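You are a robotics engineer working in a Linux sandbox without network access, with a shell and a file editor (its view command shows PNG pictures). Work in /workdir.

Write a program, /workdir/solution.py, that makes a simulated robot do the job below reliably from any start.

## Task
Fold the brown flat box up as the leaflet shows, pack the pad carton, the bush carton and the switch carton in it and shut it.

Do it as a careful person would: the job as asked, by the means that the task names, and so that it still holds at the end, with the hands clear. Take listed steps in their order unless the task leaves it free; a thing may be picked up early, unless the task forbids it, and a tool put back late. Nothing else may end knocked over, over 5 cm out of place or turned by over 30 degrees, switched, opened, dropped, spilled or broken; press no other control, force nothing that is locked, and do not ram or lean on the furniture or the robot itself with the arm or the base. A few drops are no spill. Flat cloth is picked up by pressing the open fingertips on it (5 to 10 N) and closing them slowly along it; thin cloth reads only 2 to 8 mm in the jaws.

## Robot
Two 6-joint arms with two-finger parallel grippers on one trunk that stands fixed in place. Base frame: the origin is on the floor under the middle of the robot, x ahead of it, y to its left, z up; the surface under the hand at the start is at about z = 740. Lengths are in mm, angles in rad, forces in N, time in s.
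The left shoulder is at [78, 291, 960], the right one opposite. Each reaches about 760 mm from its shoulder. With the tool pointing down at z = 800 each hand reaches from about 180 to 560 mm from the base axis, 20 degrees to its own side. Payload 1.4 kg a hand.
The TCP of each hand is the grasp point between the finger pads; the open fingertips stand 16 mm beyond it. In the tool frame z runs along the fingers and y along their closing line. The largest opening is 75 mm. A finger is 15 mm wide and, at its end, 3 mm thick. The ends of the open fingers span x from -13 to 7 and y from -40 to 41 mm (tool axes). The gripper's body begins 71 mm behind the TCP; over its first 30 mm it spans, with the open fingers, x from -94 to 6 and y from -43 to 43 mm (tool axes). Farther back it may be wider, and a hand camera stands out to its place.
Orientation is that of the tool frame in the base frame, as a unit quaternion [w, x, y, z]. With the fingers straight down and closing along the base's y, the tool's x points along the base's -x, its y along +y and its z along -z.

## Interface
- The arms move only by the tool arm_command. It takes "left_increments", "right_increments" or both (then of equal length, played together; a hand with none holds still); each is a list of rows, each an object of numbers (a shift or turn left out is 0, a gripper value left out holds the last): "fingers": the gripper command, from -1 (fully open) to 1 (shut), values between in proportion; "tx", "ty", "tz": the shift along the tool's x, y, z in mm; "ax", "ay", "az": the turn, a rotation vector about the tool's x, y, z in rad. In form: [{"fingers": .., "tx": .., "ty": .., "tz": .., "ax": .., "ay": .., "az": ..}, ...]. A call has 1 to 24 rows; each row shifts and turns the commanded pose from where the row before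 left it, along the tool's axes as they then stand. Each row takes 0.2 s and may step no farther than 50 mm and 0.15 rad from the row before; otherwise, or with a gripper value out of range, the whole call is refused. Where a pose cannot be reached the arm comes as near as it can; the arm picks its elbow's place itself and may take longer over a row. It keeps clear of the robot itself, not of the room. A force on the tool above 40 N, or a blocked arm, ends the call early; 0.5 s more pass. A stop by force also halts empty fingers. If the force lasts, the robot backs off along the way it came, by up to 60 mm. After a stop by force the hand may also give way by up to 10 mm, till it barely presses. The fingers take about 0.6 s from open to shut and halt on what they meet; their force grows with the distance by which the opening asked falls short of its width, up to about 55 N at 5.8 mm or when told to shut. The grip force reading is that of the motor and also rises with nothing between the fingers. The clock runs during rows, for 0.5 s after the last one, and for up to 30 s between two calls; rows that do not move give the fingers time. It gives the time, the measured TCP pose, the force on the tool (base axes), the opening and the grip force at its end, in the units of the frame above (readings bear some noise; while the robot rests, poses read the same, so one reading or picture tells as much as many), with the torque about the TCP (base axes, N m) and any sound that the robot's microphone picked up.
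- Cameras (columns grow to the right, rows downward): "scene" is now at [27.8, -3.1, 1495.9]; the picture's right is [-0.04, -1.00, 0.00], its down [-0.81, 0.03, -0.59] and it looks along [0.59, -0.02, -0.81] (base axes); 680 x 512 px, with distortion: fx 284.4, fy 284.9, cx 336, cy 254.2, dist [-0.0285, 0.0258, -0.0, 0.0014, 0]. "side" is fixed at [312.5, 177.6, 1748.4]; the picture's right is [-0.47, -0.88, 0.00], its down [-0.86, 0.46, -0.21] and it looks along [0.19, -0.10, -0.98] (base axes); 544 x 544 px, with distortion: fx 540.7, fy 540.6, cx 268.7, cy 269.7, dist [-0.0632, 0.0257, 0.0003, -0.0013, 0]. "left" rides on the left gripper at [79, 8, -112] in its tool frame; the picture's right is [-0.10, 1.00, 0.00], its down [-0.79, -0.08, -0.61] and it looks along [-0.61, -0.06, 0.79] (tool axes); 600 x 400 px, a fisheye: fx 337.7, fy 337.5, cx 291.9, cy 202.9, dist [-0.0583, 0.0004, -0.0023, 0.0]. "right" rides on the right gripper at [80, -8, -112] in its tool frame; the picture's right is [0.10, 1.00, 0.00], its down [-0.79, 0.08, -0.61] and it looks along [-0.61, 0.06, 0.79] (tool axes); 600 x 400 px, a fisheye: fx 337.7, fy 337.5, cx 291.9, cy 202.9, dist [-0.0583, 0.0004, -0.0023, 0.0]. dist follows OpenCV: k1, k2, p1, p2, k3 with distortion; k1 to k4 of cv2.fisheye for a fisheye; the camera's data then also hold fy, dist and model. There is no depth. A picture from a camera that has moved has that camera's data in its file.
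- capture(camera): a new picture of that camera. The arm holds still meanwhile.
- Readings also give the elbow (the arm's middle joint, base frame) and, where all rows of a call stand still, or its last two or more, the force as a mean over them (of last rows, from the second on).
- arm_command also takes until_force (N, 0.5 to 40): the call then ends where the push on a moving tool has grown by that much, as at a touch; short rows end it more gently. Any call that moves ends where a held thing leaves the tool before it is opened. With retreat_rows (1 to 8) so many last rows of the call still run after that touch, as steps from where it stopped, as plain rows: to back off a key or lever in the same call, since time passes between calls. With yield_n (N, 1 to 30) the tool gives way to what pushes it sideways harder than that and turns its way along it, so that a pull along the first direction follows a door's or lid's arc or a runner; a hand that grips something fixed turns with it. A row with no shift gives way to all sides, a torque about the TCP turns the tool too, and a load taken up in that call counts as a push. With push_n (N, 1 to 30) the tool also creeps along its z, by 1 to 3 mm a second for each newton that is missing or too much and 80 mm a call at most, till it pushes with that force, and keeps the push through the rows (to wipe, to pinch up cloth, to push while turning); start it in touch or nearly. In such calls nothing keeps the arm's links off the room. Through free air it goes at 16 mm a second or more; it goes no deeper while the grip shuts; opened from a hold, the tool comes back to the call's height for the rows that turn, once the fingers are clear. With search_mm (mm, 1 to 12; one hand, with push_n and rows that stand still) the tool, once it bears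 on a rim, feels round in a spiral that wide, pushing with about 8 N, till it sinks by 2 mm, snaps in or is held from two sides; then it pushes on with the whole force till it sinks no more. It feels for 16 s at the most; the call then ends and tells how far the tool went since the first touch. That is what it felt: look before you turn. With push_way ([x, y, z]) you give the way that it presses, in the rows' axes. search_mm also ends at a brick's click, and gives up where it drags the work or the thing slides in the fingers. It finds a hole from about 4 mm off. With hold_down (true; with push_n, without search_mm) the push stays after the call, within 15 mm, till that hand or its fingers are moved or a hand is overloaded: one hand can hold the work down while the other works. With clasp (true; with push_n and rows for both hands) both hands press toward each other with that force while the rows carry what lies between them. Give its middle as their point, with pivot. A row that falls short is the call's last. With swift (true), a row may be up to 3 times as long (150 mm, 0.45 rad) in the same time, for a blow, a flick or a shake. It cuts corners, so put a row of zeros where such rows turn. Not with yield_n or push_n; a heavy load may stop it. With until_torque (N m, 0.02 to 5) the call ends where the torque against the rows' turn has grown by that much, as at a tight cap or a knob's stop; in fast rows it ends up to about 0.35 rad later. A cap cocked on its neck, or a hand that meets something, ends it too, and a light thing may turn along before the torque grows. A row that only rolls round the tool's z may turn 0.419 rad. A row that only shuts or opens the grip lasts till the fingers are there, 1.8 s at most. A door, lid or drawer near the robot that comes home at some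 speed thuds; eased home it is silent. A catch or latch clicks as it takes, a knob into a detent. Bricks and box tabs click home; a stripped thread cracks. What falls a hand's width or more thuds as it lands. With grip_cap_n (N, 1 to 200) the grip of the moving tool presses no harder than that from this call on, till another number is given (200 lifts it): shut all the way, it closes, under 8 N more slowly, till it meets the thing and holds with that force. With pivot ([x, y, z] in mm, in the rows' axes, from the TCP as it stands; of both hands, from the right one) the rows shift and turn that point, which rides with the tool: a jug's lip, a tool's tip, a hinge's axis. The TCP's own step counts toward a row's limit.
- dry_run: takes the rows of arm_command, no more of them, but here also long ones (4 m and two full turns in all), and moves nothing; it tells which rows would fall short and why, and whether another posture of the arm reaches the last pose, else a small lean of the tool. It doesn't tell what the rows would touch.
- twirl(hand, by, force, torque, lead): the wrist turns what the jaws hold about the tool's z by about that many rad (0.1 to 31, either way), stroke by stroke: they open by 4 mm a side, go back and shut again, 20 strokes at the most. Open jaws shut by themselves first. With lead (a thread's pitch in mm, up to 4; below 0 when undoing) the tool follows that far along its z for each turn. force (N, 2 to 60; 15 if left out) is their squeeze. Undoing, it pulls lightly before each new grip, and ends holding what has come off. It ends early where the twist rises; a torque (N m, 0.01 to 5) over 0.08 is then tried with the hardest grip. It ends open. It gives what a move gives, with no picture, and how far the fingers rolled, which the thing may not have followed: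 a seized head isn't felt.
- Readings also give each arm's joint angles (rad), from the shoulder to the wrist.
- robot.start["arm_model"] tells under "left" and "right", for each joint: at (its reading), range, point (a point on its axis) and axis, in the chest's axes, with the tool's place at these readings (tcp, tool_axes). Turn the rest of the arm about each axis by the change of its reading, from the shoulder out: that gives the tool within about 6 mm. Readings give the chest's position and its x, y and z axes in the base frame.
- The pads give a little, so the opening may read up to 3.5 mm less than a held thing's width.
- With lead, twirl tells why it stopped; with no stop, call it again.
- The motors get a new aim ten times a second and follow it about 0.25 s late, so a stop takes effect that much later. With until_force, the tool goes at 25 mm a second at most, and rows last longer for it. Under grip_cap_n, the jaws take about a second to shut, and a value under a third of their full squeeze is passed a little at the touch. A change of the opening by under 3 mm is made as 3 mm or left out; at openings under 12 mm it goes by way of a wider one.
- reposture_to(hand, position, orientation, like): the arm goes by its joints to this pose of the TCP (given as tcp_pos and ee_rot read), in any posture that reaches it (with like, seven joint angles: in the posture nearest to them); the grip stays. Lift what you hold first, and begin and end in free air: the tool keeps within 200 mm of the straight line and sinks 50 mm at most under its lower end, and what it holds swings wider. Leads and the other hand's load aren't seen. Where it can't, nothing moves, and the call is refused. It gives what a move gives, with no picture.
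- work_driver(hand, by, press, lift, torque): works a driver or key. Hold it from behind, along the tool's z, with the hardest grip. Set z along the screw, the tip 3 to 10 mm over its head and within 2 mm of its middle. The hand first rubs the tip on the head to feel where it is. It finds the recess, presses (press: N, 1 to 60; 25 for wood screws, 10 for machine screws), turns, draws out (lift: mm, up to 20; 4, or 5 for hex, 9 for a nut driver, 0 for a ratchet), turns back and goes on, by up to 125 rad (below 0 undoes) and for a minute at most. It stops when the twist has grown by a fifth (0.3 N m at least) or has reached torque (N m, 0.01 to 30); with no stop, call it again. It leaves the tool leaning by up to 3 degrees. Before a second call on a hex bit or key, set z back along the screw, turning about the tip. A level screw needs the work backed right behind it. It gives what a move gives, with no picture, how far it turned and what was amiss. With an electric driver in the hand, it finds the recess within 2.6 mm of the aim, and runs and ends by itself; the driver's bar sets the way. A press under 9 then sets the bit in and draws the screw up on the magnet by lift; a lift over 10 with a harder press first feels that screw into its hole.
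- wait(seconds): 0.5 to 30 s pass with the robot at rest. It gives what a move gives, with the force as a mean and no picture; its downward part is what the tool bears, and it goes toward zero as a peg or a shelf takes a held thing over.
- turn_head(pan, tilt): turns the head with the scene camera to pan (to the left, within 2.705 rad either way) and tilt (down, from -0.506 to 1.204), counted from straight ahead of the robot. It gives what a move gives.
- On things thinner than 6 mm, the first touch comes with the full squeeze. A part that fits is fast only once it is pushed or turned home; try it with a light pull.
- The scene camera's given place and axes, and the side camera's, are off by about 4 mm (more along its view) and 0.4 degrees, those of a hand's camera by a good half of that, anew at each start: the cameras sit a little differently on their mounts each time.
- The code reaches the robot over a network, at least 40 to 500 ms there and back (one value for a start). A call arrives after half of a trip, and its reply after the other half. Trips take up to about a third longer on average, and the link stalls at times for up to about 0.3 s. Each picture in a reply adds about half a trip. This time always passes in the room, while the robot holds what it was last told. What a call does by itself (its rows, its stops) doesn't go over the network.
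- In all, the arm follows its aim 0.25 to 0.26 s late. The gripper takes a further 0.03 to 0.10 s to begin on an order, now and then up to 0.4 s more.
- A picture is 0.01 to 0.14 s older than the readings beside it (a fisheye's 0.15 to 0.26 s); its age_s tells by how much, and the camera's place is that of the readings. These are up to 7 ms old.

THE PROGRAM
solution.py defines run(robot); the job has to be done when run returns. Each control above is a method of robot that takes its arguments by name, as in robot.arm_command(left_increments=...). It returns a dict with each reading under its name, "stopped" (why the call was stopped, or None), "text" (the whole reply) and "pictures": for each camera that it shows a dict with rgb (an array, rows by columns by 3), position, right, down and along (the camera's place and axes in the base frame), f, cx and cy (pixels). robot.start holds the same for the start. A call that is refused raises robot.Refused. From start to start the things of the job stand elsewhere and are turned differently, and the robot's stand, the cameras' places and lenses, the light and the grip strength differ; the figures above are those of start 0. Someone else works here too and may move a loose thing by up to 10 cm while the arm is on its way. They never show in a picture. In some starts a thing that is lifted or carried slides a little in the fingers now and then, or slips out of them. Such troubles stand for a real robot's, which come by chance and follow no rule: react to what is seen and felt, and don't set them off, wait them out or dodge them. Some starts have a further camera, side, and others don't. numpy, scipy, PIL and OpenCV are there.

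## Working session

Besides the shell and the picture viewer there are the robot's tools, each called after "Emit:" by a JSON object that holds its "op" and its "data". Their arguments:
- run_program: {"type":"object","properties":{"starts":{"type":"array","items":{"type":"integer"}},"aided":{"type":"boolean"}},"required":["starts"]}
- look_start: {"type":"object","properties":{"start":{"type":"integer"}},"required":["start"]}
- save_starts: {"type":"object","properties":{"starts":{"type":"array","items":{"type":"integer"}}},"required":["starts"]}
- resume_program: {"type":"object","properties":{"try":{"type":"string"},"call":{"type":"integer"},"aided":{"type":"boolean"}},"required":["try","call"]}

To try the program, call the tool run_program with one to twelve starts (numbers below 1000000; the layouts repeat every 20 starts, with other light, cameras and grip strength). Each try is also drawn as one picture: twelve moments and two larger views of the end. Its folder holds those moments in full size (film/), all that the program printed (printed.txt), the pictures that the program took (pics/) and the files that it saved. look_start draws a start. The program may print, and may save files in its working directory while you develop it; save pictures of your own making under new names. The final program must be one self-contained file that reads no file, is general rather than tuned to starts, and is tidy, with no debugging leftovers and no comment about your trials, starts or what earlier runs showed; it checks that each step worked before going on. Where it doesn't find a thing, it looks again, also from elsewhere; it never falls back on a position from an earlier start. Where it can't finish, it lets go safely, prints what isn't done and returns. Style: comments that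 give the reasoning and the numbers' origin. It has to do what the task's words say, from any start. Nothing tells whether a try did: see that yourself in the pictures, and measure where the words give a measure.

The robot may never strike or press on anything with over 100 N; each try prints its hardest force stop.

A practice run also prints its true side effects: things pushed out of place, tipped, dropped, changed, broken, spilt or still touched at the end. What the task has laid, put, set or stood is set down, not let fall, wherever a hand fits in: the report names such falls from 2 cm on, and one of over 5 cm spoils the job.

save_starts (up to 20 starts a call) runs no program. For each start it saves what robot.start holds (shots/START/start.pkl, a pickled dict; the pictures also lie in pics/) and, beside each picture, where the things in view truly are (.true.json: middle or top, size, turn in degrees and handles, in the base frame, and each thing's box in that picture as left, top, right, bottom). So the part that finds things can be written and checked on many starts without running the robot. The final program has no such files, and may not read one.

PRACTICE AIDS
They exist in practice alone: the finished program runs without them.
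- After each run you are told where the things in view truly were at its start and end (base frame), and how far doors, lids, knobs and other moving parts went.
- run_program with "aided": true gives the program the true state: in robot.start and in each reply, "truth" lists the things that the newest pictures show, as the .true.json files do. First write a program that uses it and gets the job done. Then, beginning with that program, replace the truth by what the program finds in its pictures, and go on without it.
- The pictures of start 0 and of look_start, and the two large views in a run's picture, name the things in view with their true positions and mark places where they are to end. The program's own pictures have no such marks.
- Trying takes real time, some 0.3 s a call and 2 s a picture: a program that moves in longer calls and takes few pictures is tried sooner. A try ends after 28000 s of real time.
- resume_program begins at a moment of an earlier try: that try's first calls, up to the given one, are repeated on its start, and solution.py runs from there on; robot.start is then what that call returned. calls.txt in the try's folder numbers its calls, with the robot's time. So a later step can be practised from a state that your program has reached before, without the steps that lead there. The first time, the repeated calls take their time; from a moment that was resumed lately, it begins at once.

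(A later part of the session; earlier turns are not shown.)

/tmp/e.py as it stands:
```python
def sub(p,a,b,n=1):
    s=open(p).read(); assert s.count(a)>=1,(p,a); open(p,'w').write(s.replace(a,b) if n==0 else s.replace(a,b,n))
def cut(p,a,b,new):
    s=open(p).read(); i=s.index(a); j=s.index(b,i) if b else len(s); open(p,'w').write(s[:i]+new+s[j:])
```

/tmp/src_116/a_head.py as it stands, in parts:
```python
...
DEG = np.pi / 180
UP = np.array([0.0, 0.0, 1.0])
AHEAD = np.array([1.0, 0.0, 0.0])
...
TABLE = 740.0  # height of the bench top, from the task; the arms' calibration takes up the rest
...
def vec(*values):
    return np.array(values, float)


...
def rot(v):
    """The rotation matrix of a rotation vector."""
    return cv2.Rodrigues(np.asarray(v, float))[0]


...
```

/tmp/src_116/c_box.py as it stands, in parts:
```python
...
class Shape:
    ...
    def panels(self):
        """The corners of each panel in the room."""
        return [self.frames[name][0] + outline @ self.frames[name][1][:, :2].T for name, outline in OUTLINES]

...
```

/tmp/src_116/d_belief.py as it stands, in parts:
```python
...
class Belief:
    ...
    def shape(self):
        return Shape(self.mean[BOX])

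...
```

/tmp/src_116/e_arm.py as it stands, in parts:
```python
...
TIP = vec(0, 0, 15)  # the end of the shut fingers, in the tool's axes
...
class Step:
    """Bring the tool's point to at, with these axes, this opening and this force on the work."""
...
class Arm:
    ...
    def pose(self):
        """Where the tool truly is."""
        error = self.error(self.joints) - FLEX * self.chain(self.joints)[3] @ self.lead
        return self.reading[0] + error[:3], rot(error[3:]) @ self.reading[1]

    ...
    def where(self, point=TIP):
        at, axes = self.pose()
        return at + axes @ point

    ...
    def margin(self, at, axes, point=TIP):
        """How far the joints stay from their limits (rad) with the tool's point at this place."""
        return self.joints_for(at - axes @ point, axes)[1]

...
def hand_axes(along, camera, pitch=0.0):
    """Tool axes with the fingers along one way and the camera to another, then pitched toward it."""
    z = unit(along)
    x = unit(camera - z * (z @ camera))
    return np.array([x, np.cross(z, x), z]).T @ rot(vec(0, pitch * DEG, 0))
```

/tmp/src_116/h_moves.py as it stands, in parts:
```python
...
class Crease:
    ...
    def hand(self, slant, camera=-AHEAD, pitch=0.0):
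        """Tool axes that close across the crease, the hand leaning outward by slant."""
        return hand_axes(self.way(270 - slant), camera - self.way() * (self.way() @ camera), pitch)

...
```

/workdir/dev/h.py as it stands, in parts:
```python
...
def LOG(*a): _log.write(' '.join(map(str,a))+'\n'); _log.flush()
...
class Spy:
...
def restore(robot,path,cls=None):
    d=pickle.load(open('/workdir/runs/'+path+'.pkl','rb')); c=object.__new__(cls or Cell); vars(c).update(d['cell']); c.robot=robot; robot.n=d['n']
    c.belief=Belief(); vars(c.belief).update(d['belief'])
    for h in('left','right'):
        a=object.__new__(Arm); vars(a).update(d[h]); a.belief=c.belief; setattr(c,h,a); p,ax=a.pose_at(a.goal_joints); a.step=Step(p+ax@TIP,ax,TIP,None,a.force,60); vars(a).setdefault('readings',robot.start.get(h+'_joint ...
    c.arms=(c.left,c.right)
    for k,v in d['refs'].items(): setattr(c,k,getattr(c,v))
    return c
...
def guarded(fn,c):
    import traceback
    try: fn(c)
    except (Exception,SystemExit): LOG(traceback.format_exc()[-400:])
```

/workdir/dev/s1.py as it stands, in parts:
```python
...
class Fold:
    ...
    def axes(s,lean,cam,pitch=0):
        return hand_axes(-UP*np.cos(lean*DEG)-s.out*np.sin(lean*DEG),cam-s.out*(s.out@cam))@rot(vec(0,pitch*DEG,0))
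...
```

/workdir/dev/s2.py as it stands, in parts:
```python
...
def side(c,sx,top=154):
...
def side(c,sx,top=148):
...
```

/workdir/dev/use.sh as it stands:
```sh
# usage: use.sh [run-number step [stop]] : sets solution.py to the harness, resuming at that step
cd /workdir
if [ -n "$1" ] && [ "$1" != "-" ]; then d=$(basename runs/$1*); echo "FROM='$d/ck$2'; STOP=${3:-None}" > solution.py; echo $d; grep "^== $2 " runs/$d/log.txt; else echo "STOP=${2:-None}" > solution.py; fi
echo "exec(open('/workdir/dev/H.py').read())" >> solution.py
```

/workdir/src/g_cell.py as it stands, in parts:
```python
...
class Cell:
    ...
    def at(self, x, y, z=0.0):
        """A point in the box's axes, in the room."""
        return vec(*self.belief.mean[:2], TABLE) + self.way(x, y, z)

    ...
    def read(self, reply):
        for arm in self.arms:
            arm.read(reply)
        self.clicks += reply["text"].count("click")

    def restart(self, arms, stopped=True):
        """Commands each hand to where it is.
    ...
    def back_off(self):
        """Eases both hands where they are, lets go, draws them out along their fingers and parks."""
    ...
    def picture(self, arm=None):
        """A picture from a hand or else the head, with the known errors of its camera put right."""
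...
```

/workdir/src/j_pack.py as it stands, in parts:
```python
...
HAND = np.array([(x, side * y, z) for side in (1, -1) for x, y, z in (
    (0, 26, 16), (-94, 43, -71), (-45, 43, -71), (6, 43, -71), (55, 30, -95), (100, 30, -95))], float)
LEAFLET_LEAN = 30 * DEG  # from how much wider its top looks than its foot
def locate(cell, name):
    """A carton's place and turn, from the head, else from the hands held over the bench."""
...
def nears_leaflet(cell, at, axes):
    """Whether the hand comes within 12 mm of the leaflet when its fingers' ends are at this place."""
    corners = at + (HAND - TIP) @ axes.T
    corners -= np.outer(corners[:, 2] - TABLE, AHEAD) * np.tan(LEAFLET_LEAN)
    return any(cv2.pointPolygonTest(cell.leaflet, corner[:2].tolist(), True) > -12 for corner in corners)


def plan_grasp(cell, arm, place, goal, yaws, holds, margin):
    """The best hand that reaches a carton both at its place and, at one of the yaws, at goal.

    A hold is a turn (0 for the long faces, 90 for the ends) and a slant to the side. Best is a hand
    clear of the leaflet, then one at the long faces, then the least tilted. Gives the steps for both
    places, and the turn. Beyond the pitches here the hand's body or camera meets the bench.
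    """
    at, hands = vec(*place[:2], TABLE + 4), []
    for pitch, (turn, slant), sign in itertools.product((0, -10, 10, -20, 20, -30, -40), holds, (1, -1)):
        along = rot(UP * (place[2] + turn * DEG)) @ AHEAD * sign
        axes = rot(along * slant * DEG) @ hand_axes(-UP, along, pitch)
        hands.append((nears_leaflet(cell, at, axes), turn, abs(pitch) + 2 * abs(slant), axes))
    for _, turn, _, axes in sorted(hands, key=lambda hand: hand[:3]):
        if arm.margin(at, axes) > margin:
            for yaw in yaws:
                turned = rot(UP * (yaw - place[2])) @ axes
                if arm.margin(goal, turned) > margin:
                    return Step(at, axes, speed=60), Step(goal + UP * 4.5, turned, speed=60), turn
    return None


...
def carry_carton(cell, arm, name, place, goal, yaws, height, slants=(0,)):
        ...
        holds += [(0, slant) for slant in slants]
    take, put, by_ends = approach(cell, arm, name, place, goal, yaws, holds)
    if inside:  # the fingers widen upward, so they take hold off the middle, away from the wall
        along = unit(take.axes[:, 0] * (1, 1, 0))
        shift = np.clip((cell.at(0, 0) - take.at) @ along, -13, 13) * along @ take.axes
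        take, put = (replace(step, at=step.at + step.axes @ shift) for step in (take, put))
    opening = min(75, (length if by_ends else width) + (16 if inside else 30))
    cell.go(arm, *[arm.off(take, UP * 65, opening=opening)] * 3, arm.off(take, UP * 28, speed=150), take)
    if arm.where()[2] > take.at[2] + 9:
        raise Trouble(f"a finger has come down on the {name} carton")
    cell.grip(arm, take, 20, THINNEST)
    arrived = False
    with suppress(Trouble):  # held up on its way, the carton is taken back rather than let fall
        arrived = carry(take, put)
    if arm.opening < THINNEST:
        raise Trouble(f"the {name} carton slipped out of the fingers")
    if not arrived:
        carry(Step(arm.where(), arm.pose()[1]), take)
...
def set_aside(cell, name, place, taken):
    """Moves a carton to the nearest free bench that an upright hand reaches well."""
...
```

View /tmp/o1.png

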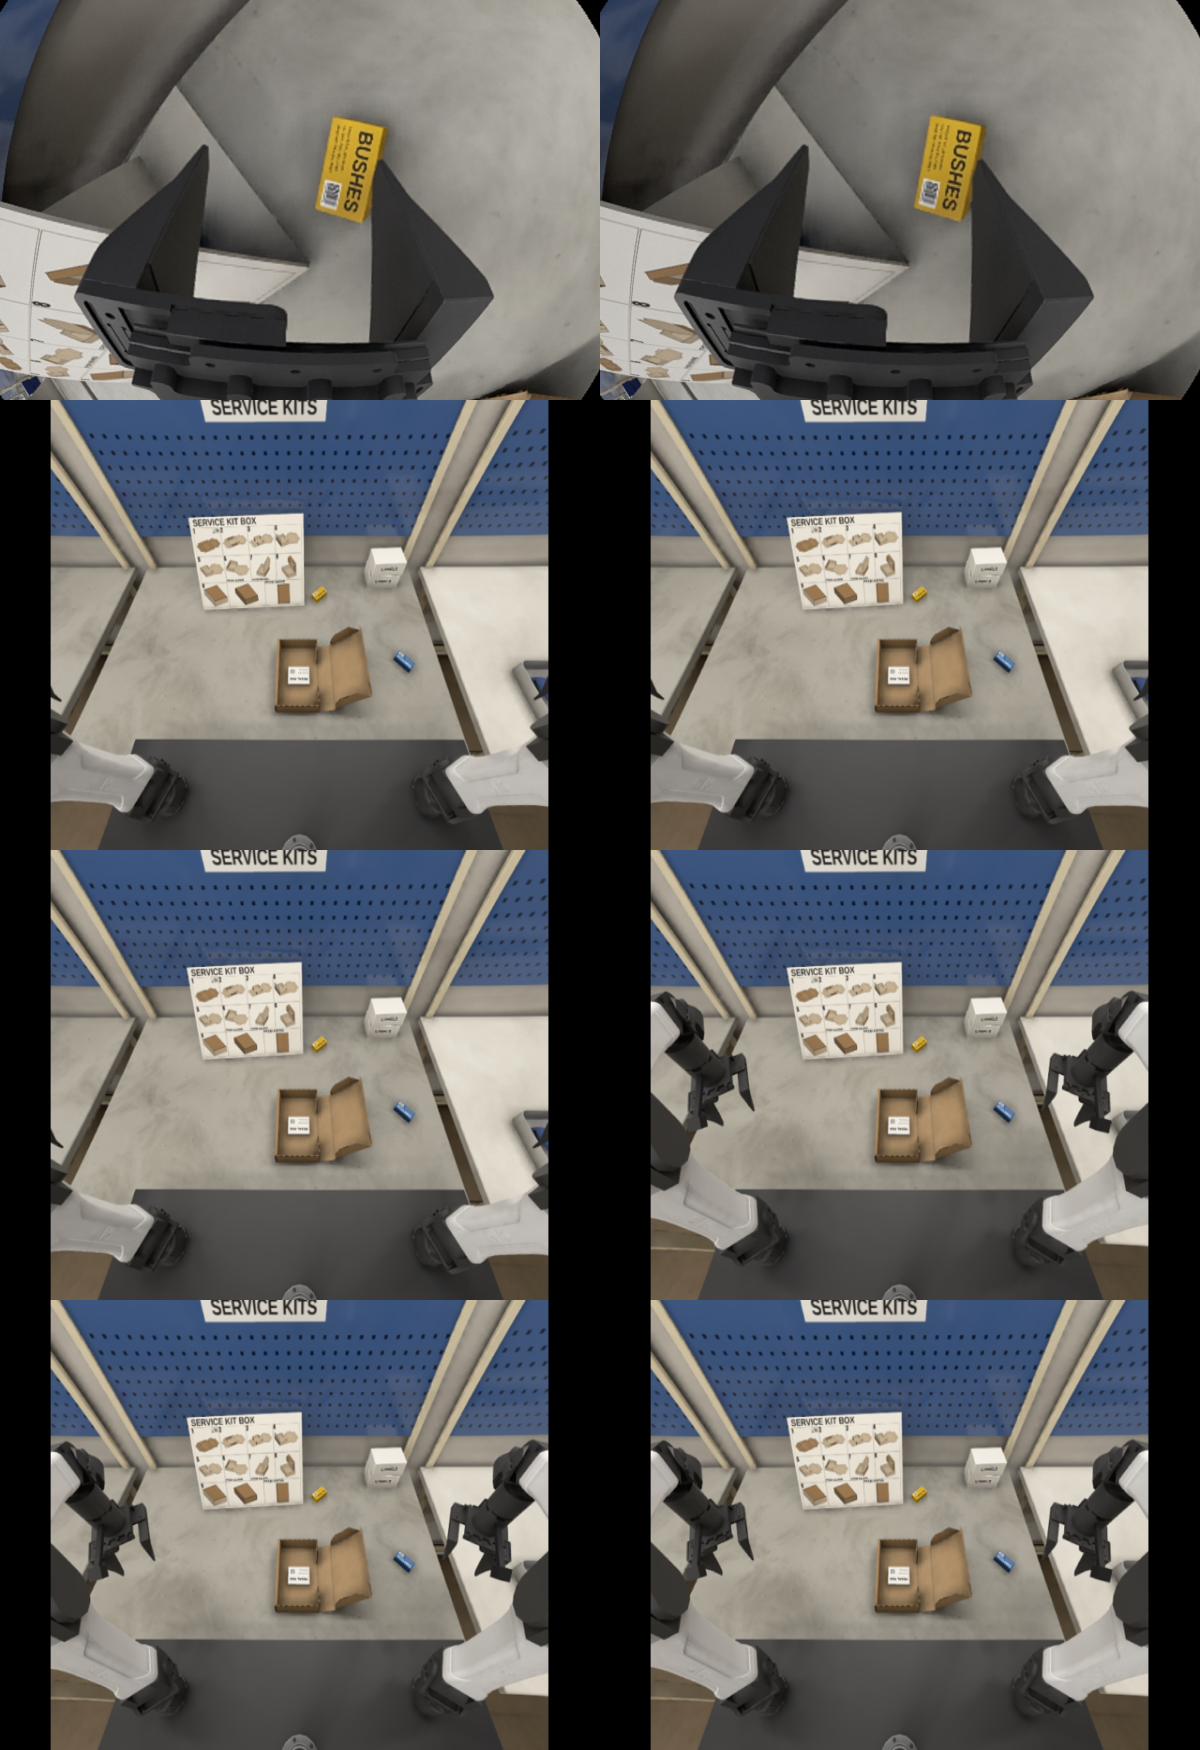

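```bash
cd /workdir; sh dev/use.sh - 4; cat solution.py
```

```text
STOP=4
exec(open('/workdir/dev/H.py').read())
```

Emit:
{"op": "run_program", "data": {"starts": [1015], "aided": true}}

```text
start 1015: the program ran to its end; ended at 144 s after 84 calls; force stops 0; side effects: none; picture: runs/117_start1015/film.png
truly, at the start (base frame, mm): brown flat box middle [280.0, 196.0, 741.0], turned -157.0 degrees; pad carton middle [398.0, 462.0, 748.0], turned 147.0 degrees; brown flat box inside top [280.0, 195.0, 743.0], turned -157.0 degrees; bush carton middle [590.0, -127.0, 750.0], turned 112.0 degrees; switch carton middle [402.0, -322.0, 751.0], turned 45.0 degrees; brown flat box front wall middle [241.0, 286.0, 741.0], turned to -0.0 degrees (shut 90.0, open 0.0); brown flat box left side middle [397.0, 246.0, 741.0], turned to 0.0 degrees (shut 90.0, open 0.0); brown flat box left front ear middle [358.0, 336.0, 741.0], turned to -0.0 degrees (shut 90.0, open 0.0); brown flat box wall top middle [230.0, 312.0, 741.0], turned to -0.0 degrees (shut 90.0, open 0.0); brown flat box back wall middle [318.0, 107.0, 741.0], turned to -0.0 degrees (shut 90.0, open 0.0); brown flat box inner wall middle [219.0, 338.0, 741.0], turned to -0.0 degrees (shut 90.0, open 0.0); brown flat box left back ear middle [435.0, 158.0, 741.0], turned to 0.0 degrees (shut 90.0, open 0.0); brown flat box right side middle [163.0, 146.0, 741.0], turned to 0.0 degrees (shut 90.0, open 0.0); brown flat box right front ear middle [125.0, 236.0, 741.0], turned to -0.0 degrees (shut 90.0, open 0.0); brown flat box right back ear middle [201.0, 57.0, 741.0], turned to 0.0 degrees (shut 90.0, open 0.0); brown flat box lid middle [355.0, 22.0, 741.0], turned to -0.0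 degrees (shut 90.0, open 0.0)
truly, at the end (base frame, mm): brown flat box middle [280.0, 196.0, 741.0], turned -157.0 degrees; pad carton middle [398.0, 462.0, 748.0], turned 147.0 degrees; brown flat box inside top [280.0, 195.0, 743.0], turned -157.0 degrees; bush carton middle [493.0, -369.0, 750.0], turned 92.0 degrees; switch carton middle [400.0, -390.0, 751.0], turned 47.0 degrees; brown flat box inner wall middle [219.0, 338.0, 741.0], turned to -0.0 degrees (shut 90.0, open 0.0); brown flat box wall top middle [230.0, 312.0, 741.0], turned to -0.0 degrees (shut 90.0, open 0.0); brown flat box front wall middle [241.0, 286.0, 741.0], turned to -0.0 degrees (shut 90.0, open 0.0); brown flat box left front ear middle [358.0, 336.0, 741.0], turned to -0.0 degrees (shut 90.0, open 0.0); brown flat box lid flap middle [389.0, -58.0, 741.0], turned to 0.0 degrees (shut 90.0, open 0.0)
truly, parts that move: brown flat box front wall turns from 90 (shut) to 0 (open) degrees: -0 at the start, -0 to -0 on the way, -0 at the end; brown flat box left side turns from 90 (shut) to 0 (open) degrees: 0 at the start, 0 to 0 on the way, 0 at the end; brown flat box left front ear turns from 90 (shut) to 0 (open) degrees: -0 at the start, -0 to -0 on the way, -0 at the end; brown flat box wall top turns from 90 (shut) to 0 (open) degrees: -0 at the start, -0 to -0 on the way, -0 at the end; brown flat box back wall turns from 90 (shut) to 0 (open) degrees: -0 at the start, -0 to -0 on the way, -0 at the end; brown flat box inner wall turns from 90 (shut) to 0 (open) degrees: -0 at the start, -0 to -0 on the way, -0 at the end; brown flat box left back ear turns from 90 (shut) to 0 (open) degrees: 0 at the start, 0 to 0 on the way, 0 at the end; brown flat box right side turns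 from 90 (shut) to 0 (open) degrees: 0 at the start, 0 to 0 on the way, 0 at the end
```

```bash
cd /workdir; sed -n '/^== 3/,$p' runs/117_start1015/log.txt | cut -c1-170
```

```text
== 3 make room call 56 t 85.3 real 128
clear_bench:171 f e[1,0,-4] o75 L4 F[1,2,-2] b e[-1,0,2] o75 L3 F[0,-2,-2] #57 
   fit p58 270 dbox [ 7.4 -3.2] 0.3
   find pad [ 8.5 -4.5] 1
   find bush [ 7.5 -4.5] 10
   find switch [ 6.5 -3.5] 1
set_aside:142 f e[1,0,-4] o75 L3 F[1,1,-2] b e[-1,0,2] o75 L3 F[0,-1,-1] #59 
   fit p60 270 dbox [ 7.4 -3.1] 0.2
approach:78 b e[-1,1,3] o75 L7 F[2,0,1] #62 
   fit p63 65 dbox [ 5.6 -1.5] 0.4
   find bush [5.8 0.8] -2
carry_carton:117 b e[0,1,6] o62 L14 F[1,1,1] #65 
carry_carton:120 b e[1,0,0] o33 L8 F[-1,-1,2] #66 
carry:95 b e[0,0,-1] o33 L3 F[-3,1,-1] #67  bush[496, -370, 781, 92, 1]
carry:100 b e[2,-1,0] o33 L6 F[2,-1,0] #68  bush[493, -369, 776, 92, 1]
carry:103 b e[3,0,2] o33 L12 F[2,-1,3] #69  bush[493, -369, 750, 92, 0]
carry_carton:129 b e[2,-2,-4] o45 L11 F[2,0,-2] #70 
set_aside:157 b e[1,0,0] o45 L4 F[0,0,1] #71 
set_aside:142 f e[1,0,-3] o75 L2 F[0,1,0] b e[0,0,-2] o45 L3 F[0,-2,-1] #72 
   fit p73 270 dbox [ 6.8 -2.6] 0.2
approach:78 b e[-1,0,1] o75 L7 F[3,0,1] #74 
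   fit p75 178 dbox [ 5.9 -1. ] 0.4
   find switch [7.2 0.2] -1
carry_carton:117 b e[-1,0,2] o60 L8 F[0,0,1] #77 
carry_carton:120 b e[-1,1,0] o30 L6 F[-1,0,1] #78 
carry:95 b e[3,0,-1] o30 L2 F[2,-1,0] #79  switch[397, -390, 785, 47, 0]
carry:100 b e[0,2,0] o30 L6 F[-1,0,0] #80  switch[400, -390, 780, 47, 0]
carry:103 b e[0,2,-1] o30 L8 F[0,0,3] #81  switch[400, -390, 751, 47, 0]
carry_carton:129 b e[1,1,-5] o42 L10 F[2,-2,-2] #82 
set_aside:157 b e[0,-1,0] o42 L4 F[-1,-2,-1] #83 
   fit p84 270 dbox [ 6.9 -2.3] 0.2
== 4 fold up the far side call 84 t 144.1 real 200
```

```bash
cd /workdir; sed -n '56,84p' runs/116_start1015/calls.txt | cut -c1-60 | paste - - -; cat > solution.py <<'E'
exec(open('/workdir/dev/H.py').read())
def run(robot):
    global CELL
    spy=Spy(robot); spy.pics=0; spy.t=0
    CELL=c=restore(spy,'117_start1015/ck3'); c.read(robot.start); c.restart(c.arms)
    _pg=plan_grasp
    def pg(cell,*a):
        g=_pg(cell,*a)
        if g:
            cs=g[0].at+(HAND-TIP)@g[0].axes.T; cs-=np.outer(cs[:,2]-TABLE,AHEAD)*np.tan(LEAFLET_LEAN)
            LOG('    grasp',g[2],g[0].at,'x',g[0].axes[:,0].round(2).tolist(),'y',g[0].axes[:,1].round(2).tolist(),'z',g[0].axes[:,2].round(2).tolist(),[round(-cv2.pointPolygonTest(c.leaflet,q[:2].tolist(),True)) for q in cs])
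        return g
    globals()['plan_grasp']=pg
    def go():
        place=locate(c,'bush')
        try: set_aside(c,'bush',place,c.belief.shape().panels())
        except Trouble as t:
            LOG('trouble',t,c.right.where(),c.right.felt); c.picture(c.right); c.picture(); spy.capture(camera='scene'); c.back_off()
    guarded(lambda c:go(),c)
E
```

```text
56 85.3 s capture	57 85.6 s capture	58 88.0 s arm_command
59 88.1 s capture	60 89.4 s arm_command	61 89.5 s capture
62 95.7 s arm_command	63 98.3 s arm_command	64 99.4 s wait
65 99.5 s capture	66 104.6 s arm_command	67 105.7 s wait
68 105.8 s capture	69 110.5 s arm_command	70 112.6 s arm_command
71 115.5 s arm_command	72 121.1 s arm_command	73 122.5 s arm_command
74 122.6 s capture	75 125.0 s arm_command	76 125.1 s capture
77 126.5 s arm_command	78 126.6 s capture	79 131.8 s arm_command
80 132.9 s wait	81 133.0 s capture	82 135.5 s arm_command
83 138.6 s arm_command	84 140.7 s arm_command	
```

Emit:
{"op": "resume_program", "data": {"try": "116_start1015", "call": 74, "aided": true}}

```text
start 1015: the program ran to its end; ended at 161 s after 19 calls; force stops 0; side effects: none; picture: runs/118_start1015/film.png
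truly, at the start (base frame, mm): brown flat box middle [280.0, 196.0, 741.0], turned -157.0 degrees; pad carton middle [398.0, 462.0, 748.0], turned 147.0 degrees; brown flat box inside top [280.0, 195.0, 743.0], turned -157.0 degrees; bush carton middle [590.0, -127.0, 750.0], turned 112.0 degrees; switch carton middle [402.0, -322.0, 751.0], turned 45.0 degrees; brown flat box front wall middle [241.0, 286.0, 741.0], turned to -0.0 degrees (shut 90.0, open 0.0); brown flat box left side middle [397.0, 246.0, 741.0], turned to 0.0 degrees (shut 90.0, open 0.0); brown flat box left front ear middle [358.0, 336.0, 741.0], turned to -0.0 degrees (shut 90.0, open 0.0); brown flat box wall top middle [230.0, 312.0, 741.0], turned to -0.0 degrees (shut 90.0, open 0.0); brown flat box back wall middle [318.0, 107.0, 741.0], turned to -0.0 degrees (shut 90.0, open 0.0); brown flat box inner wall middle [219.0, 338.0, 741.0], turned to -0.0 degrees (shut 90.0, open 0.0); brown flat box left back ear middle [435.0, 158.0, 741.0], turned to 0.0 degrees (shut 90.0, open 0.0); brown flat box right side middle [163.0, 146.0, 741.0], turned to 0.0 degrees (shut 90.0, open 0.0); brown flat box right front ear middle [125.0, 236.0, 741.0], turned to -0.0 degrees (shut 90.0, open 0.0); brown flat box right back ear middle [201.0, 57.0, 741.0], turned to 0.0 degrees (shut 90.0, open 0.0); brown flat box lid middle [355.0, 22.0, 741.0], turned to -0.0 degrees (shut 90.0, open 0.0)
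truly, at the end (base frame, mm): brown flat box middle [280.0, 196.0, 741.0], turned -157.0 degrees; pad carton middle [398.0, 462.0, 748.0], turned 147.0 degrees; brown flat box inside top [280.0, 195.0, 743.0], turned -157.0 degrees; bush carton middle [677.0, -91.0, 750.0], turned 130.0 degrees; switch carton middle [402.0, -322.0, 751.0], turned 45.0 degrees; brown flat box left front ear middle [358.0, 336.0, 741.0], turned to -0.0 degrees (shut 90.0, open 0.0); brown flat box inner wall middle [219.0, 338.0, 741.0], turned to -0.0 degrees (shut 90.0, open 0.0); brown flat box wall top middle [230.0, 312.0, 741.0], turned to -0.0 degrees (shut 90.0, open 0.0); brown flat box front wall middle [241.0, 286.0, 741.0], turned to -0.0 degrees (shut 90.0, open 0.0); brown flat box left side middle [397.0, 246.0, 741.0], turned to 0.0 degrees (shut 90.0, open 0.0); brown flat box right front ear middle [125.0, 236.0, 741.0], turned to -0.0 degrees (shut 90.0, open 0.0); brown flat box left back ear middle [435.0, 158.0, 741.0], turned to 0.0 degrees (shut 90.0, open 0.0); brown flat box right side middle [163.0, 146.0, 741.0], turned to 0.0 degrees (shut 90.0, open 0.0); brown flat box back wall middle [318.0, 107.0, 741.0], turned to -0.0 degrees (shut 90.0, open 0.0); brown flat box lid flap middle [389.0, -58.0, 741.0], turned to 0.0 degrees (shut 90.0, open 0.0); brown flat box right back ear middle [201.0, 57.0, 741.0], turned to 0.0 degrees (shut 90.0, open 0.0)
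truly, parts that move: brown flat box front wall turns from 90 (shut) to 0 (open) degrees: -0 at the start, -0 to -0 on the way, -0 at the end; brown flat box left side turns from 90 (shut) to 0 (open) degrees: 0 at the start, 0 to 0 on the way, 0 at the end; brown flat box left front ear turns from 90 (shut) to 0 (open) degrees: -0 at the start, -0 to -0 on the way, -0 at the end; brown flat box wall top turns from 90 (shut) to 0 (open) degrees: -0 at the start, -0 to -0 on the way, -0 at the end; brown flat box back wall turns from 90 (shut) to 0 (open) degrees: -0 at the start, -0 to -0 on the way, -0 at the end; brown flat box inner wall turns from 90 (shut) to 0 (open) degrees: -0 at the start, -0 to -0 on the way, -0 at the end; brown flat box left back ear turns from 90 (shut) to 0 (open) degrees: 0 at the start, 0 to 0 on the way, 0 at the end; brown flat box right side turns from 90 (shut) to 0 (open) degrees: 0 at the start, 0 to 0 on the way, 0 at the end
```

```bash
cd /workdir; cat runs/118_start1015/log.txt | cut -c1-230; ls runs/118_start1015/pics | grep png | tail -6
```

```text
locate:17 f e[2,0,-2] o75 L3 F[-1,0,0] b e[-1,0,-1] o75 L3 F[-2,3,1] #59 box [280, 196, 741] -157.0 t0  pad[398, 462, 748, 147, 0] bush[677, -91, 750, 130, 0] switch[402, -322, 751, 45, 0]
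   fit p60 270 dbox [ 7.4 -3.2] 0.3
   find bush [11.5 -2.5] 0
set_aside:142 f e[3,0,0] o75 L2 F[0,1,0] b e[0,-1,-1] o75 L2 F[0,-2,-1] #61 
   fit p62 270 dbox [ 7.5 -3. ] 0.2
    grasp 0 [688.5 -93.5 744. ] x [-0.29, 0.75, -0.59] y [0.7, 0.59, 0.41] z [0.65, -0.29, -0.7] [36, 77, 42, 16, 45, 42, 67, 139, 105, 75, 73, 71]
approach:78 b e[-2,1,2] o75 L11 F[3,0,1] #63 
   fit p64 0 dbox [ 7.5 -3. ] 0.3
   find bush [7.2 0.2] 0
    grasp 0 [684.2 -90.8 744. ] x [0.5, -0.81, 0.31] y [-0.7, -0.59, -0.41] z [0.51, -0.02, -0.86] [64, 87, 81, 97, 125, 154, 33, 46, 31, 33, 81, 113]
carry_carton:117 b e[-3,-1,14] o62 L18 F[2,0,2] #67 
trouble a finger has come down on the bush carton [686.8 -88.3 757.9] [-2.4 -0.5  2.1]
back_off:129 f e[1,-1,1] o75 L5 F[0,0,-1] #72 
back_off:129 b e[0,-1,-7] o75 L16 F[5,1,-2] #73 
back_off:131 f e[-1,1,1] o75 L4 F[1,0,-2] b e[0,-2,-2] o75 L4 F[0,2,0] #75 
096_scene.png
098_scene.png
102_right.png
107_right.png
108_scene.png
109_scene.png
```

View /workdir/runs/118_start1015/pics/107_right.png

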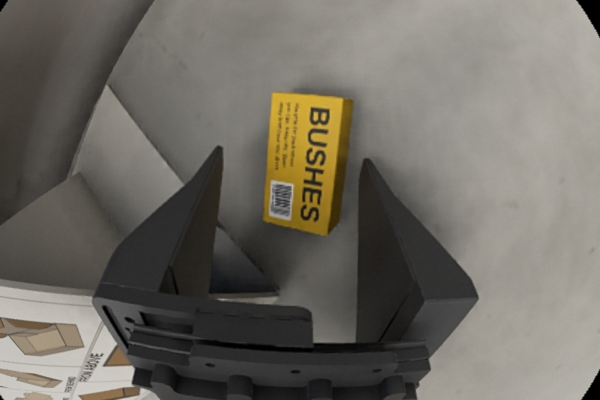

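View /workdir/runs/118_start1015/pics/108_scene.png

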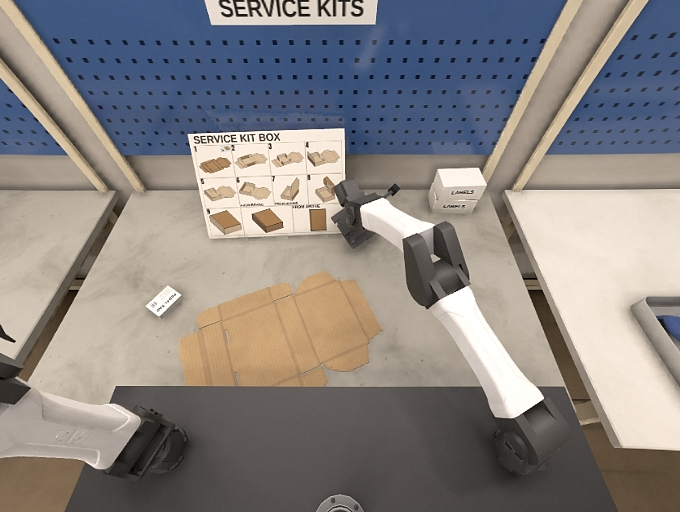

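```bash
cd /workdir; cat > /tmp/ed4.py <<'E'
exec(open('/tmp/e.py').read())
P='src/j_pack.py'
cut(P,'    A hold is a turn','        if arm.margin(at, axes) > margin:','''    A hold is a turn (0 for the long faces, 90 for the ends) and a slant to the side. Best is a hand
    clear of the leaflet, then one that need not swing round close to the bench, then one at the long
    faces, then the least tilted. Gives the steps for both places, and the turn. Beyond the pitches
    here the hand's body or camera meets the bench.
    """
    at, hands, (now, now_axes) = vec(*place[:2], TABLE + 4), [], arm.pose()
    for pitch, (turn, slant), sign in itertools.product((0, -10, 10, -20, 20, -30, -40), holds, (1, -1)):
        along = rot(UP * (place[2] + turn * DEG)) @ AHEAD * sign
        axes = rot(along * slant * DEG) @ hand_axes(-UP, along, pitch)
        swings = np.linalg.norm(now - at) < 160 and now_axes[:, 1] @ axes[:, 1] < 0.5
        hands.append((nears_leaflet(cell, at, axes), swings, turn, abs(pitch) + 2 * abs(slant), axes))
    for _, _, turn, _, axes in sorted(hands, key=lambda hand: hand[:-1]):
''')
sub(P,'''    if arm.where()[2] > take.at[2] + 9:
''','''    # A slanted hand comes to rest higher, on its lower finger.
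    if arm.where()[2] > take.at[2] + 9 + abs(take.axes[2, 1]) * opening / 2:
''')
E
python3 /tmp/ed4.py; sed -n 28,140p src/j_pack.py
```

```text
            return place
    raise Trouble(f"the {name} carton is not in view")


def nears_leaflet(cell, at, axes):
    """Whether the hand comes within 12 mm of the leaflet when its fingers' ends are at this place."""
    corners = at + (HAND - TIP) @ axes.T
    corners -= np.outer(corners[:, 2] - TABLE, AHEAD) * np.tan(LEAFLET_LEAN)
    return any(cv2.pointPolygonTest(cell.leaflet, corner[:2].tolist(), True) > -12 for corner in corners)


def plan_grasp(cell, arm, place, goal, yaws, holds, margin):
    """The best hand that reaches a carton both at its place and, at one of the yaws, at goal.

    A hold is a turn (0 for the long faces, 90 for the ends) and a slant to the side. Best is a hand
    clear of the leaflet, then one that need not swing round close to the bench, then one at the long
    faces, then the least tilted. Gives the steps for both places, and the turn. Beyond the pitches
    here the hand's body or camera meets the bench.
    """
    at, hands, (now, now_axes) = vec(*place[:2], TABLE + 4), [], arm.pose()
    for pitch, (turn, slant), sign in itertools.product((0, -10, 10, -20, 20, -30, -40), holds, (1, -1)):
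        along = rot(UP * (place[2] + turn * DEG)) @ AHEAD * sign
        axes = rot(along * slant * DEG) @ hand_axes(-UP, along, pitch)
        swings = np.linalg.norm(now - at) < 160 and now_axes[:, 1] @ axes[:, 1] < 0.5
        hands.append((nears_leaflet(cell, at, axes), swings, turn, abs(pitch) + 2 * abs(slant), axes))
    for _, _, turn, _, axes in sorted(hands, key=lambda hand: hand[:-1]):
        if arm.margin(at, axes) > margin:
            for yaw in yaws:
                turned = rot(UP * (yaw - place[2])) @ axes
                if arm.margin(goal, turned) > margin:
                    return Step(at, axes, speed=60), Step(goal + UP * 4.5, turned, speed=60), turn
    return None


def is_cramped(cell, name, place):
    """Whether a long face of a carton in the box is too near a wall for an opened finger."""
    across = rot(UP * (place[2] - cell.belief.mean[2]))[:2, 1] * (CARTONS[name][1] / 2 + 10)
    return (np.abs(in_box(cell, name, place).mean(0)) + np.abs(across) > CLEAR).any()


def approach(cell, arm, name, place, goal, yaws, holds):
    """Brings the open hand over a carton and gives the grasp with which to take it and put it down.

    The hand looks from right above. If the carton is elsewhere by then, it follows and looks again.
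    """
    settled = False
    for _ in range(5):
        grasp = plan_grasp(cell, arm, place, goal, yaws, holds, 0.08 if settled else 0.13)
        if grasp is None:
            break
        if settled:
            return grasp
        cell.go(arm, arm.off(grasp[0], UP * 130, opening=75), arm.off(grasp[0], UP * 70))
        picture = cell.picture(arm)
        cell.belief.observe(picture)
        before, place = place, find_carton(picture, name, place)
        if place is None:
            raise Trouble(f"the {name} carton is not under the hand")
        turn = wrap(2 * (place[2] - before[2])) / 2
        place[2] = before[2] + turn
        settled = np.linalg.norm(place[:2] - before[:2]) < 25 and abs(turn) < 15 * DEG
    raise Trouble(f"the {name} carton is out of reach")


def carry_carton(cell, arm, name, place, goal, yaws, height, slants=(0,)):
    """Takes a carton and sets it down at goal, lifted by height on the way."""
    def carry(start, end):
        """Gives whether the carton has come down all the way, or at least onto another one."""
        low, lifted = min(height, 65), start.at[2] - take.at[2]
        cell.go(arm, *[arm.off(start, UP * max(rise - lifted, 0), speed=speed)
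                       for rise, speed in ((15, 60), (low, 150), (height, 150))],
                arm.off(end, UP * height, speed=180), arm.off(end, UP * low, speed=150))
        if arm.opening < THINNEST:
            return False
        cell.go(arm, replace(end, at=end.at + UP * 28, speed=100))
        if arm.where()[2] > end.at[2] + 42:
            return False
        cell.go(arm, replace(end, at=end.at + UP * 6), replace(end, force=-UP, speed=20))
        return True

    (length, width, _), inside = CARTONS[name], lies_within(cell, name, place, (115, 85))
    # Only the short cartons go endwise between the open fingers, and only if the hand hardly slants.
    holds = [(90, slant) for slant in slants if length < 66 and abs(slant) < 10]
    if not (holds and inside and is_cramped(cell, name, place)):
        holds += [(0, slant) for slant in slants]
    take, put, by_ends = approach(cell, arm, name, place, goal, yaws, holds)
    if inside:  # the fingers widen upward, so they take hold off the middle, away from the wall
        along = unit(take.axes[:, 0] * (1, 1, 0))
        shift = np.clip((cell.at(0, 0) - take.at) @ along, -13, 13) * along @ take.axes
        take, put = (replace(step, at=step.at + step.axes @ shift) for step in (take, put))
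    opening = min(75, (length if by_ends else width) + (16 if inside else 30))
    cell.go(arm, *[arm.off(take, UP * 65, opening=opening)] * 3, arm.off(take, UP * 28, speed=150), take)
    # A slanted hand comes to rest higher, on its lower finger.
    if arm.where()[2] > take.at[2] + 9 + abs(take.axes[2, 1]) * opening / 2:
        raise Trouble(f"a finger has come down on the {name} carton")
    cell.grip(arm, take, 20, THINNEST)
    arrived = False
    with suppress(Trouble):  # held up on its way, the carton is taken back rather than let fall
        arrived = carry(take, put)
    if arm.opening < THINNEST:
        raise Trouble(f"the {name} carton slipped out of the fingers")
    if not arrived:
        carry(Step(arm.where(), arm.pose()[1]), take)
    end = put if arrived else take
    cell.go(arm, *[replace(end, opening=arm.opening + 12)] * 3, arm.off(end, UP * 65, speed=80),
            arm.off(end, UP * max(height, 150)))
    if not arrived:
        raise Trouble(f"something is in the way of the {name} carton")


def nearer_arm(cell, place):
    return cell.left if place[1] > 0 else cell.right
```

Emit:
{"op": "resume_program", "data": {"try": "116_start1015", "call": 74, "aided": true}}

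```text
start 1015: the program ran to its end; ended at 159 s after 24 calls; force stops 1, the hardest at 40 N; side effects: none; picture: runs/119_start1015/film.png
truly, at the start (base frame, mm): brown flat box middle [280.0, 196.0, 741.0], turned -157.0 degrees; pad carton middle [398.0, 462.0, 748.0], turned 147.0 degrees; brown flat box inside top [280.0, 195.0, 743.0], turned -157.0 degrees; bush carton middle [590.0, -127.0, 750.0], turned 112.0 degrees; switch carton middle [402.0, -322.0, 751.0], turned 45.0 degrees; brown flat box front wall middle [241.0, 286.0, 741.0], turned to -0.0 degrees (shut 90.0, open 0.0); brown flat box left side middle [397.0, 246.0, 741.0], turned to 0.0 degrees (shut 90.0, open 0.0); brown flat box left front ear middle [358.0, 336.0, 741.0], turned to -0.0 degrees (shut 90.0, open 0.0); brown flat box wall top middle [230.0, 312.0, 741.0], turned to -0.0 degrees (shut 90.0, open 0.0); brown flat box back wall middle [318.0, 107.0, 741.0], turned to -0.0 degrees (shut 90.0, open 0.0); brown flat box inner wall middle [219.0, 338.0, 741.0], turned to -0.0 degrees (shut 90.0, open 0.0); brown flat box left back ear middle [435.0, 158.0, 741.0], turned to 0.0 degrees (shut 90.0, open 0.0); brown flat box right side middle [163.0, 146.0, 741.0], turned to 0.0 degrees (shut 90.0, open 0.0); brown flat box right front ear middle [125.0, 236.0, 741.0], turned to -0.0 degrees (shut 90.0, open 0.0); brown flat box right back ear middle [201.0, 57.0, 741.0], turned to 0.0 degrees (shut 90.0, open 0.0); brown flat box lid middle [355.0, 22.0, 741.0], turned to -0.0 degrees (shut 90.0, open 0.0)
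truly, at the end (base frame, mm): brown flat box middle [280.0, 196.0, 741.0], turned -157.0 degrees; pad carton middle [398.0, 462.0, 748.0], turned 147.0 degrees; brown flat box inside top [280.0, 195.0, 743.0], turned -157.0 degrees; bush carton middle [481.0, -163.0, 750.0], turned 127.0 degrees; switch carton middle [402.0, -322.0, 751.0], turned 45.0 degrees; brown flat box left front ear middle [358.0, 336.0, 741.0], turned to -0.0 degrees (shut 90.0, open 0.0); brown flat box inner wall middle [219.0, 338.0, 741.0], turned to -0.0 degrees (shut 90.0, open 0.0); brown flat box wall top middle [230.0, 312.0, 741.0], turned to -0.0 degrees (shut 90.0, open 0.0); brown flat box front wall middle [241.0, 286.0, 741.0], turned to -0.0 degrees (shut 90.0, open 0.0); brown flat box left side middle [397.0, 246.0, 741.0], turned to 0.0 degrees (shut 90.0, open 0.0); brown flat box right front ear middle [125.0, 236.0, 741.0], turned to -0.0 degrees (shut 90.0, open 0.0); brown flat box left back ear middle [435.0, 158.0, 741.0], turned to 0.0 degrees (shut 90.0, open 0.0); brown flat box right side middle [163.0, 146.0, 741.0], turned to 0.0 degrees (shut 90.0, open 0.0); brown flat box back wall middle [318.0, 107.0, 741.0], turned to -0.0 degrees (shut 90.0, open 0.0); brown flat box right back ear middle [201.0, 57.0, 741.0], turned to 0.0 degrees (shut 90.0, open 0.0); brown flat box lid flap middle [389.0, -58.0, 741.0], turned to 0.0 degrees (shut 90.0, open 0.0)
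truly, parts that move: brown flat box front wall turns from 90 (shut) to 0 (open) degrees: -0 at the start, -0 to -0 on the way, -0 at the end; brown flat box left side turns from 90 (shut) to 0 (open) degrees: 0 at the start, 0 to 0 on the way, 0 at the end; brown flat box left front ear turns from 90 (shut) to 0 (open) degrees: -0 at the start, -0 to -0 on the way, -0 at the end; brown flat box wall top turns from 90 (shut) to 0 (open) degrees: -0 at the start, -0 to -0 on the way, -0 at the end; brown flat box back wall turns from 90 (shut) to 0 (open) degrees: -0 at the start, -0 to -0 on the way, -0 at the end; brown flat box inner wall turns from 90 (shut) to 0 (open) degrees: -0 at the start, -0 to -0 on the way, -0 at the end; brown flat box left back ear turns from 90 (shut) to 0 (open) degrees: 0 at the start, 0 to 0 on the way, 0 at the end; brown flat box right side turns from 90 (shut) to 0 (open) degrees: 0 at the start, 0 to 0 on the way, 0 at the end
```

```bash
cd /workdir; cat runs/119_start1015/log.txt | cut -c1-230; ls runs/119_start1015/pics | grep png | tail -4
```

```text
locate:17 f e[2,0,-2] o75 L3 F[-1,0,0] b e[-1,0,-1] o75 L3 F[-2,3,1] #59 box [280, 196, 741] -157.0 t0  pad[398, 462, 748, 147, 0] bush[677, -91, 750, 130, 0] switch[402, -322, 751, 45, 0]
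   fit p60 270 dbox [ 7.3 -3.2] 0.3
   find bush [11.5 -2.5] 0
set_aside:145 f e[1,0,-1] o75 L1 F[0,1,0] b e[0,-1,-1] o75 L2 F[0,-2,-2] #61 
   fit p62 270 dbox [ 7.4 -3.1] 0.2
    grasp 0 [688.5 -93.5 744. ] x [-0.29, 0.75, -0.59] y [0.7, 0.59, 0.41] z [0.65, -0.29, -0.7] [36, 77, 42, 16, 45, 42, 67, 139, 105, 75, 73, 71]
approach:80 b e[-2,0,3] o75 L12 F[0,0,1] #63 
   fit p64 0 dbox [ 7.4 -3.1] 0.2
   find bush [7.2 0.2] 2
    grasp 0 [684.2 -90.8 744. ] x [-0.43, 0.78, -0.46] y [0.68, 0.61, 0.41] z [0.6, -0.14, -0.79] [32, 86, 50, 24, 61, 68, 65, 146, 113, 86, 89, 95]
carry_carton:119 b e[0,0,15] o62 L18 F[3,0,4] #66 
carry_carton:123 b e[-4,2,11] o35 L15 F[-3,0,4] #67  bush[681, -89, 750, 130, 2]
carry:97 b e[1,2,-2] o34 L5 F[-3,1,0] #68  bush[480, -163, 773, 128, 3]
carry:102 b e[-1,0,4] o34 L10 F[1,0,2] #69 
carry:105 b e[1,1,9] o34 L21 F[4,0,9] #70  bush[481, -163, 751, 127, 4]
   ! 71 stopped in row 2 (right hand): the force on the tool passed its limit at 40 N (the readings are from after the stop); the commanded pose is now the measured one
carry_carton:132 b e[-1,1,-140] o43 L0 F[0,-1,0] #73  bush[481, -163, 750, 127, 0]
trouble stopped in row 2 (right hand): the force on the tool passed its limit at 40 N (the readings are from after the stop); the commanded pose is now the measured one [ 489.1 -164.9  754.3] [-0.2  0.6 -0.2]
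back_off:129 f e[0,-2,1] o75 L4 F[-1,1,0] #78 
back_off:129 b e[-2,1,-4] o63 L10 F[-1,0,-2] #79 
back_off:131 f e[1,3,-1] o75 L7 F[2,0,0] b e[0,3,-3] o63 L4 F[1,0,-1] #80 
103_right.png
114_right.png
115_scene.png
116_scene.png
```

```bash
cd /workdir; cat > /tmp/ed5.py <<'E'
exec(open('/tmp/e.py').read())
P='src/j_pack.py'
sub(P,'''                    return Step(at, axes, speed=60), Step(goal + UP * 4.5, turned, speed=60), turn
''','''                    # A slanted hand lets go higher, or its lower finger would open into the bench.
                    above = UP * (4.5 + 30 * abs(axes[2, 1]))
                    return Step(at, axes, speed=60), Step(goal + above, turned, speed=60), turn
''')
E
python3 /tmp/ed5.py; python3 - <<'E'
import cv2,numpy as np
a=[cv2.imread('/workdir/runs/'+f)[110:270,170:420] for f in ('116_start1015/pics/071_scene.png','118_start1015/pics/108_scene.png','119_start1015/pics/115_scene.png')]
cv2.imwrite('/tmp/o1.png',cv2.resize(np.vstack(a),None,fx=2,fy=2))
E
```

```text
(no output)
```

View /tmp/o1.png

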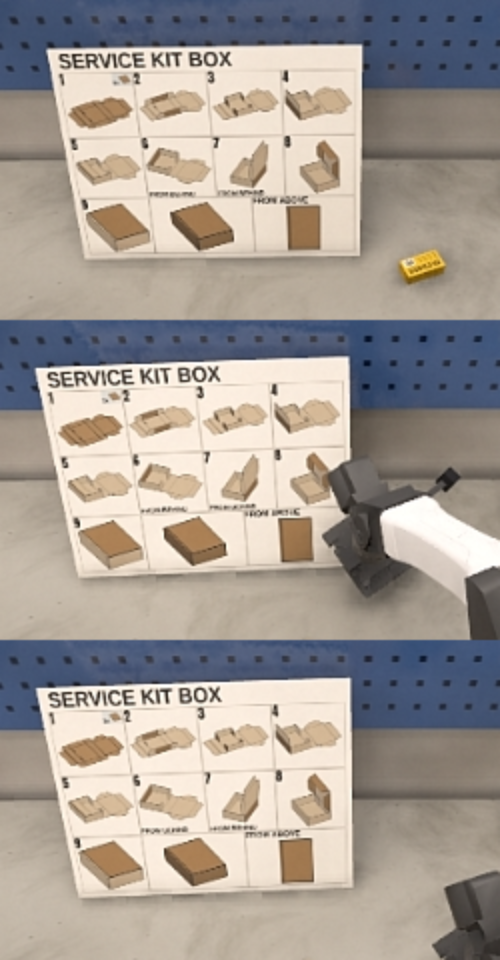

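```bash
cd /workdir; python3 - <<'E'
import cv2,numpy as np
a=[cv2.imread('/workdir/runs/'+f)[110:270,170:420] for f in ('116_start1015/pics/073_scene.png','116_start1015/pics/090_scene.png','119_start1015/pics/096_scene.png','116_start1015/pics/633_scene.png') if cv2.imread('/workdir/runs/'+f) is not None]
b=[cv2.resize(cv2.imread('/workdir/runs/116_start1015/pics/'+f),(500,333)) for f in ('078_right.png','082_right.png')]
a=cv2.resize(np.vstack(a),None,fx=2,fy=2); b=np.vstack(b); b=np.pad(b,((0,len(a)-len(b)),(0,0),(0,0)))
cv2.imwrite('/tmp/o1.png',np.hstack([a,b]))
E
ls runs/119_start1015/pics | grep png | tail -9
```

```text
093_scene.png
097_scene.png
099_scene.png
103_right.png
114_right.png
115_scene.png
116_scene.png[ WARN:0@0.077] global loadsave.cpp:275 findDecoder imread_('/workdir/runs/119_start1015/pics/096_scene.png'): can't open/read file: check file path/integrity
```

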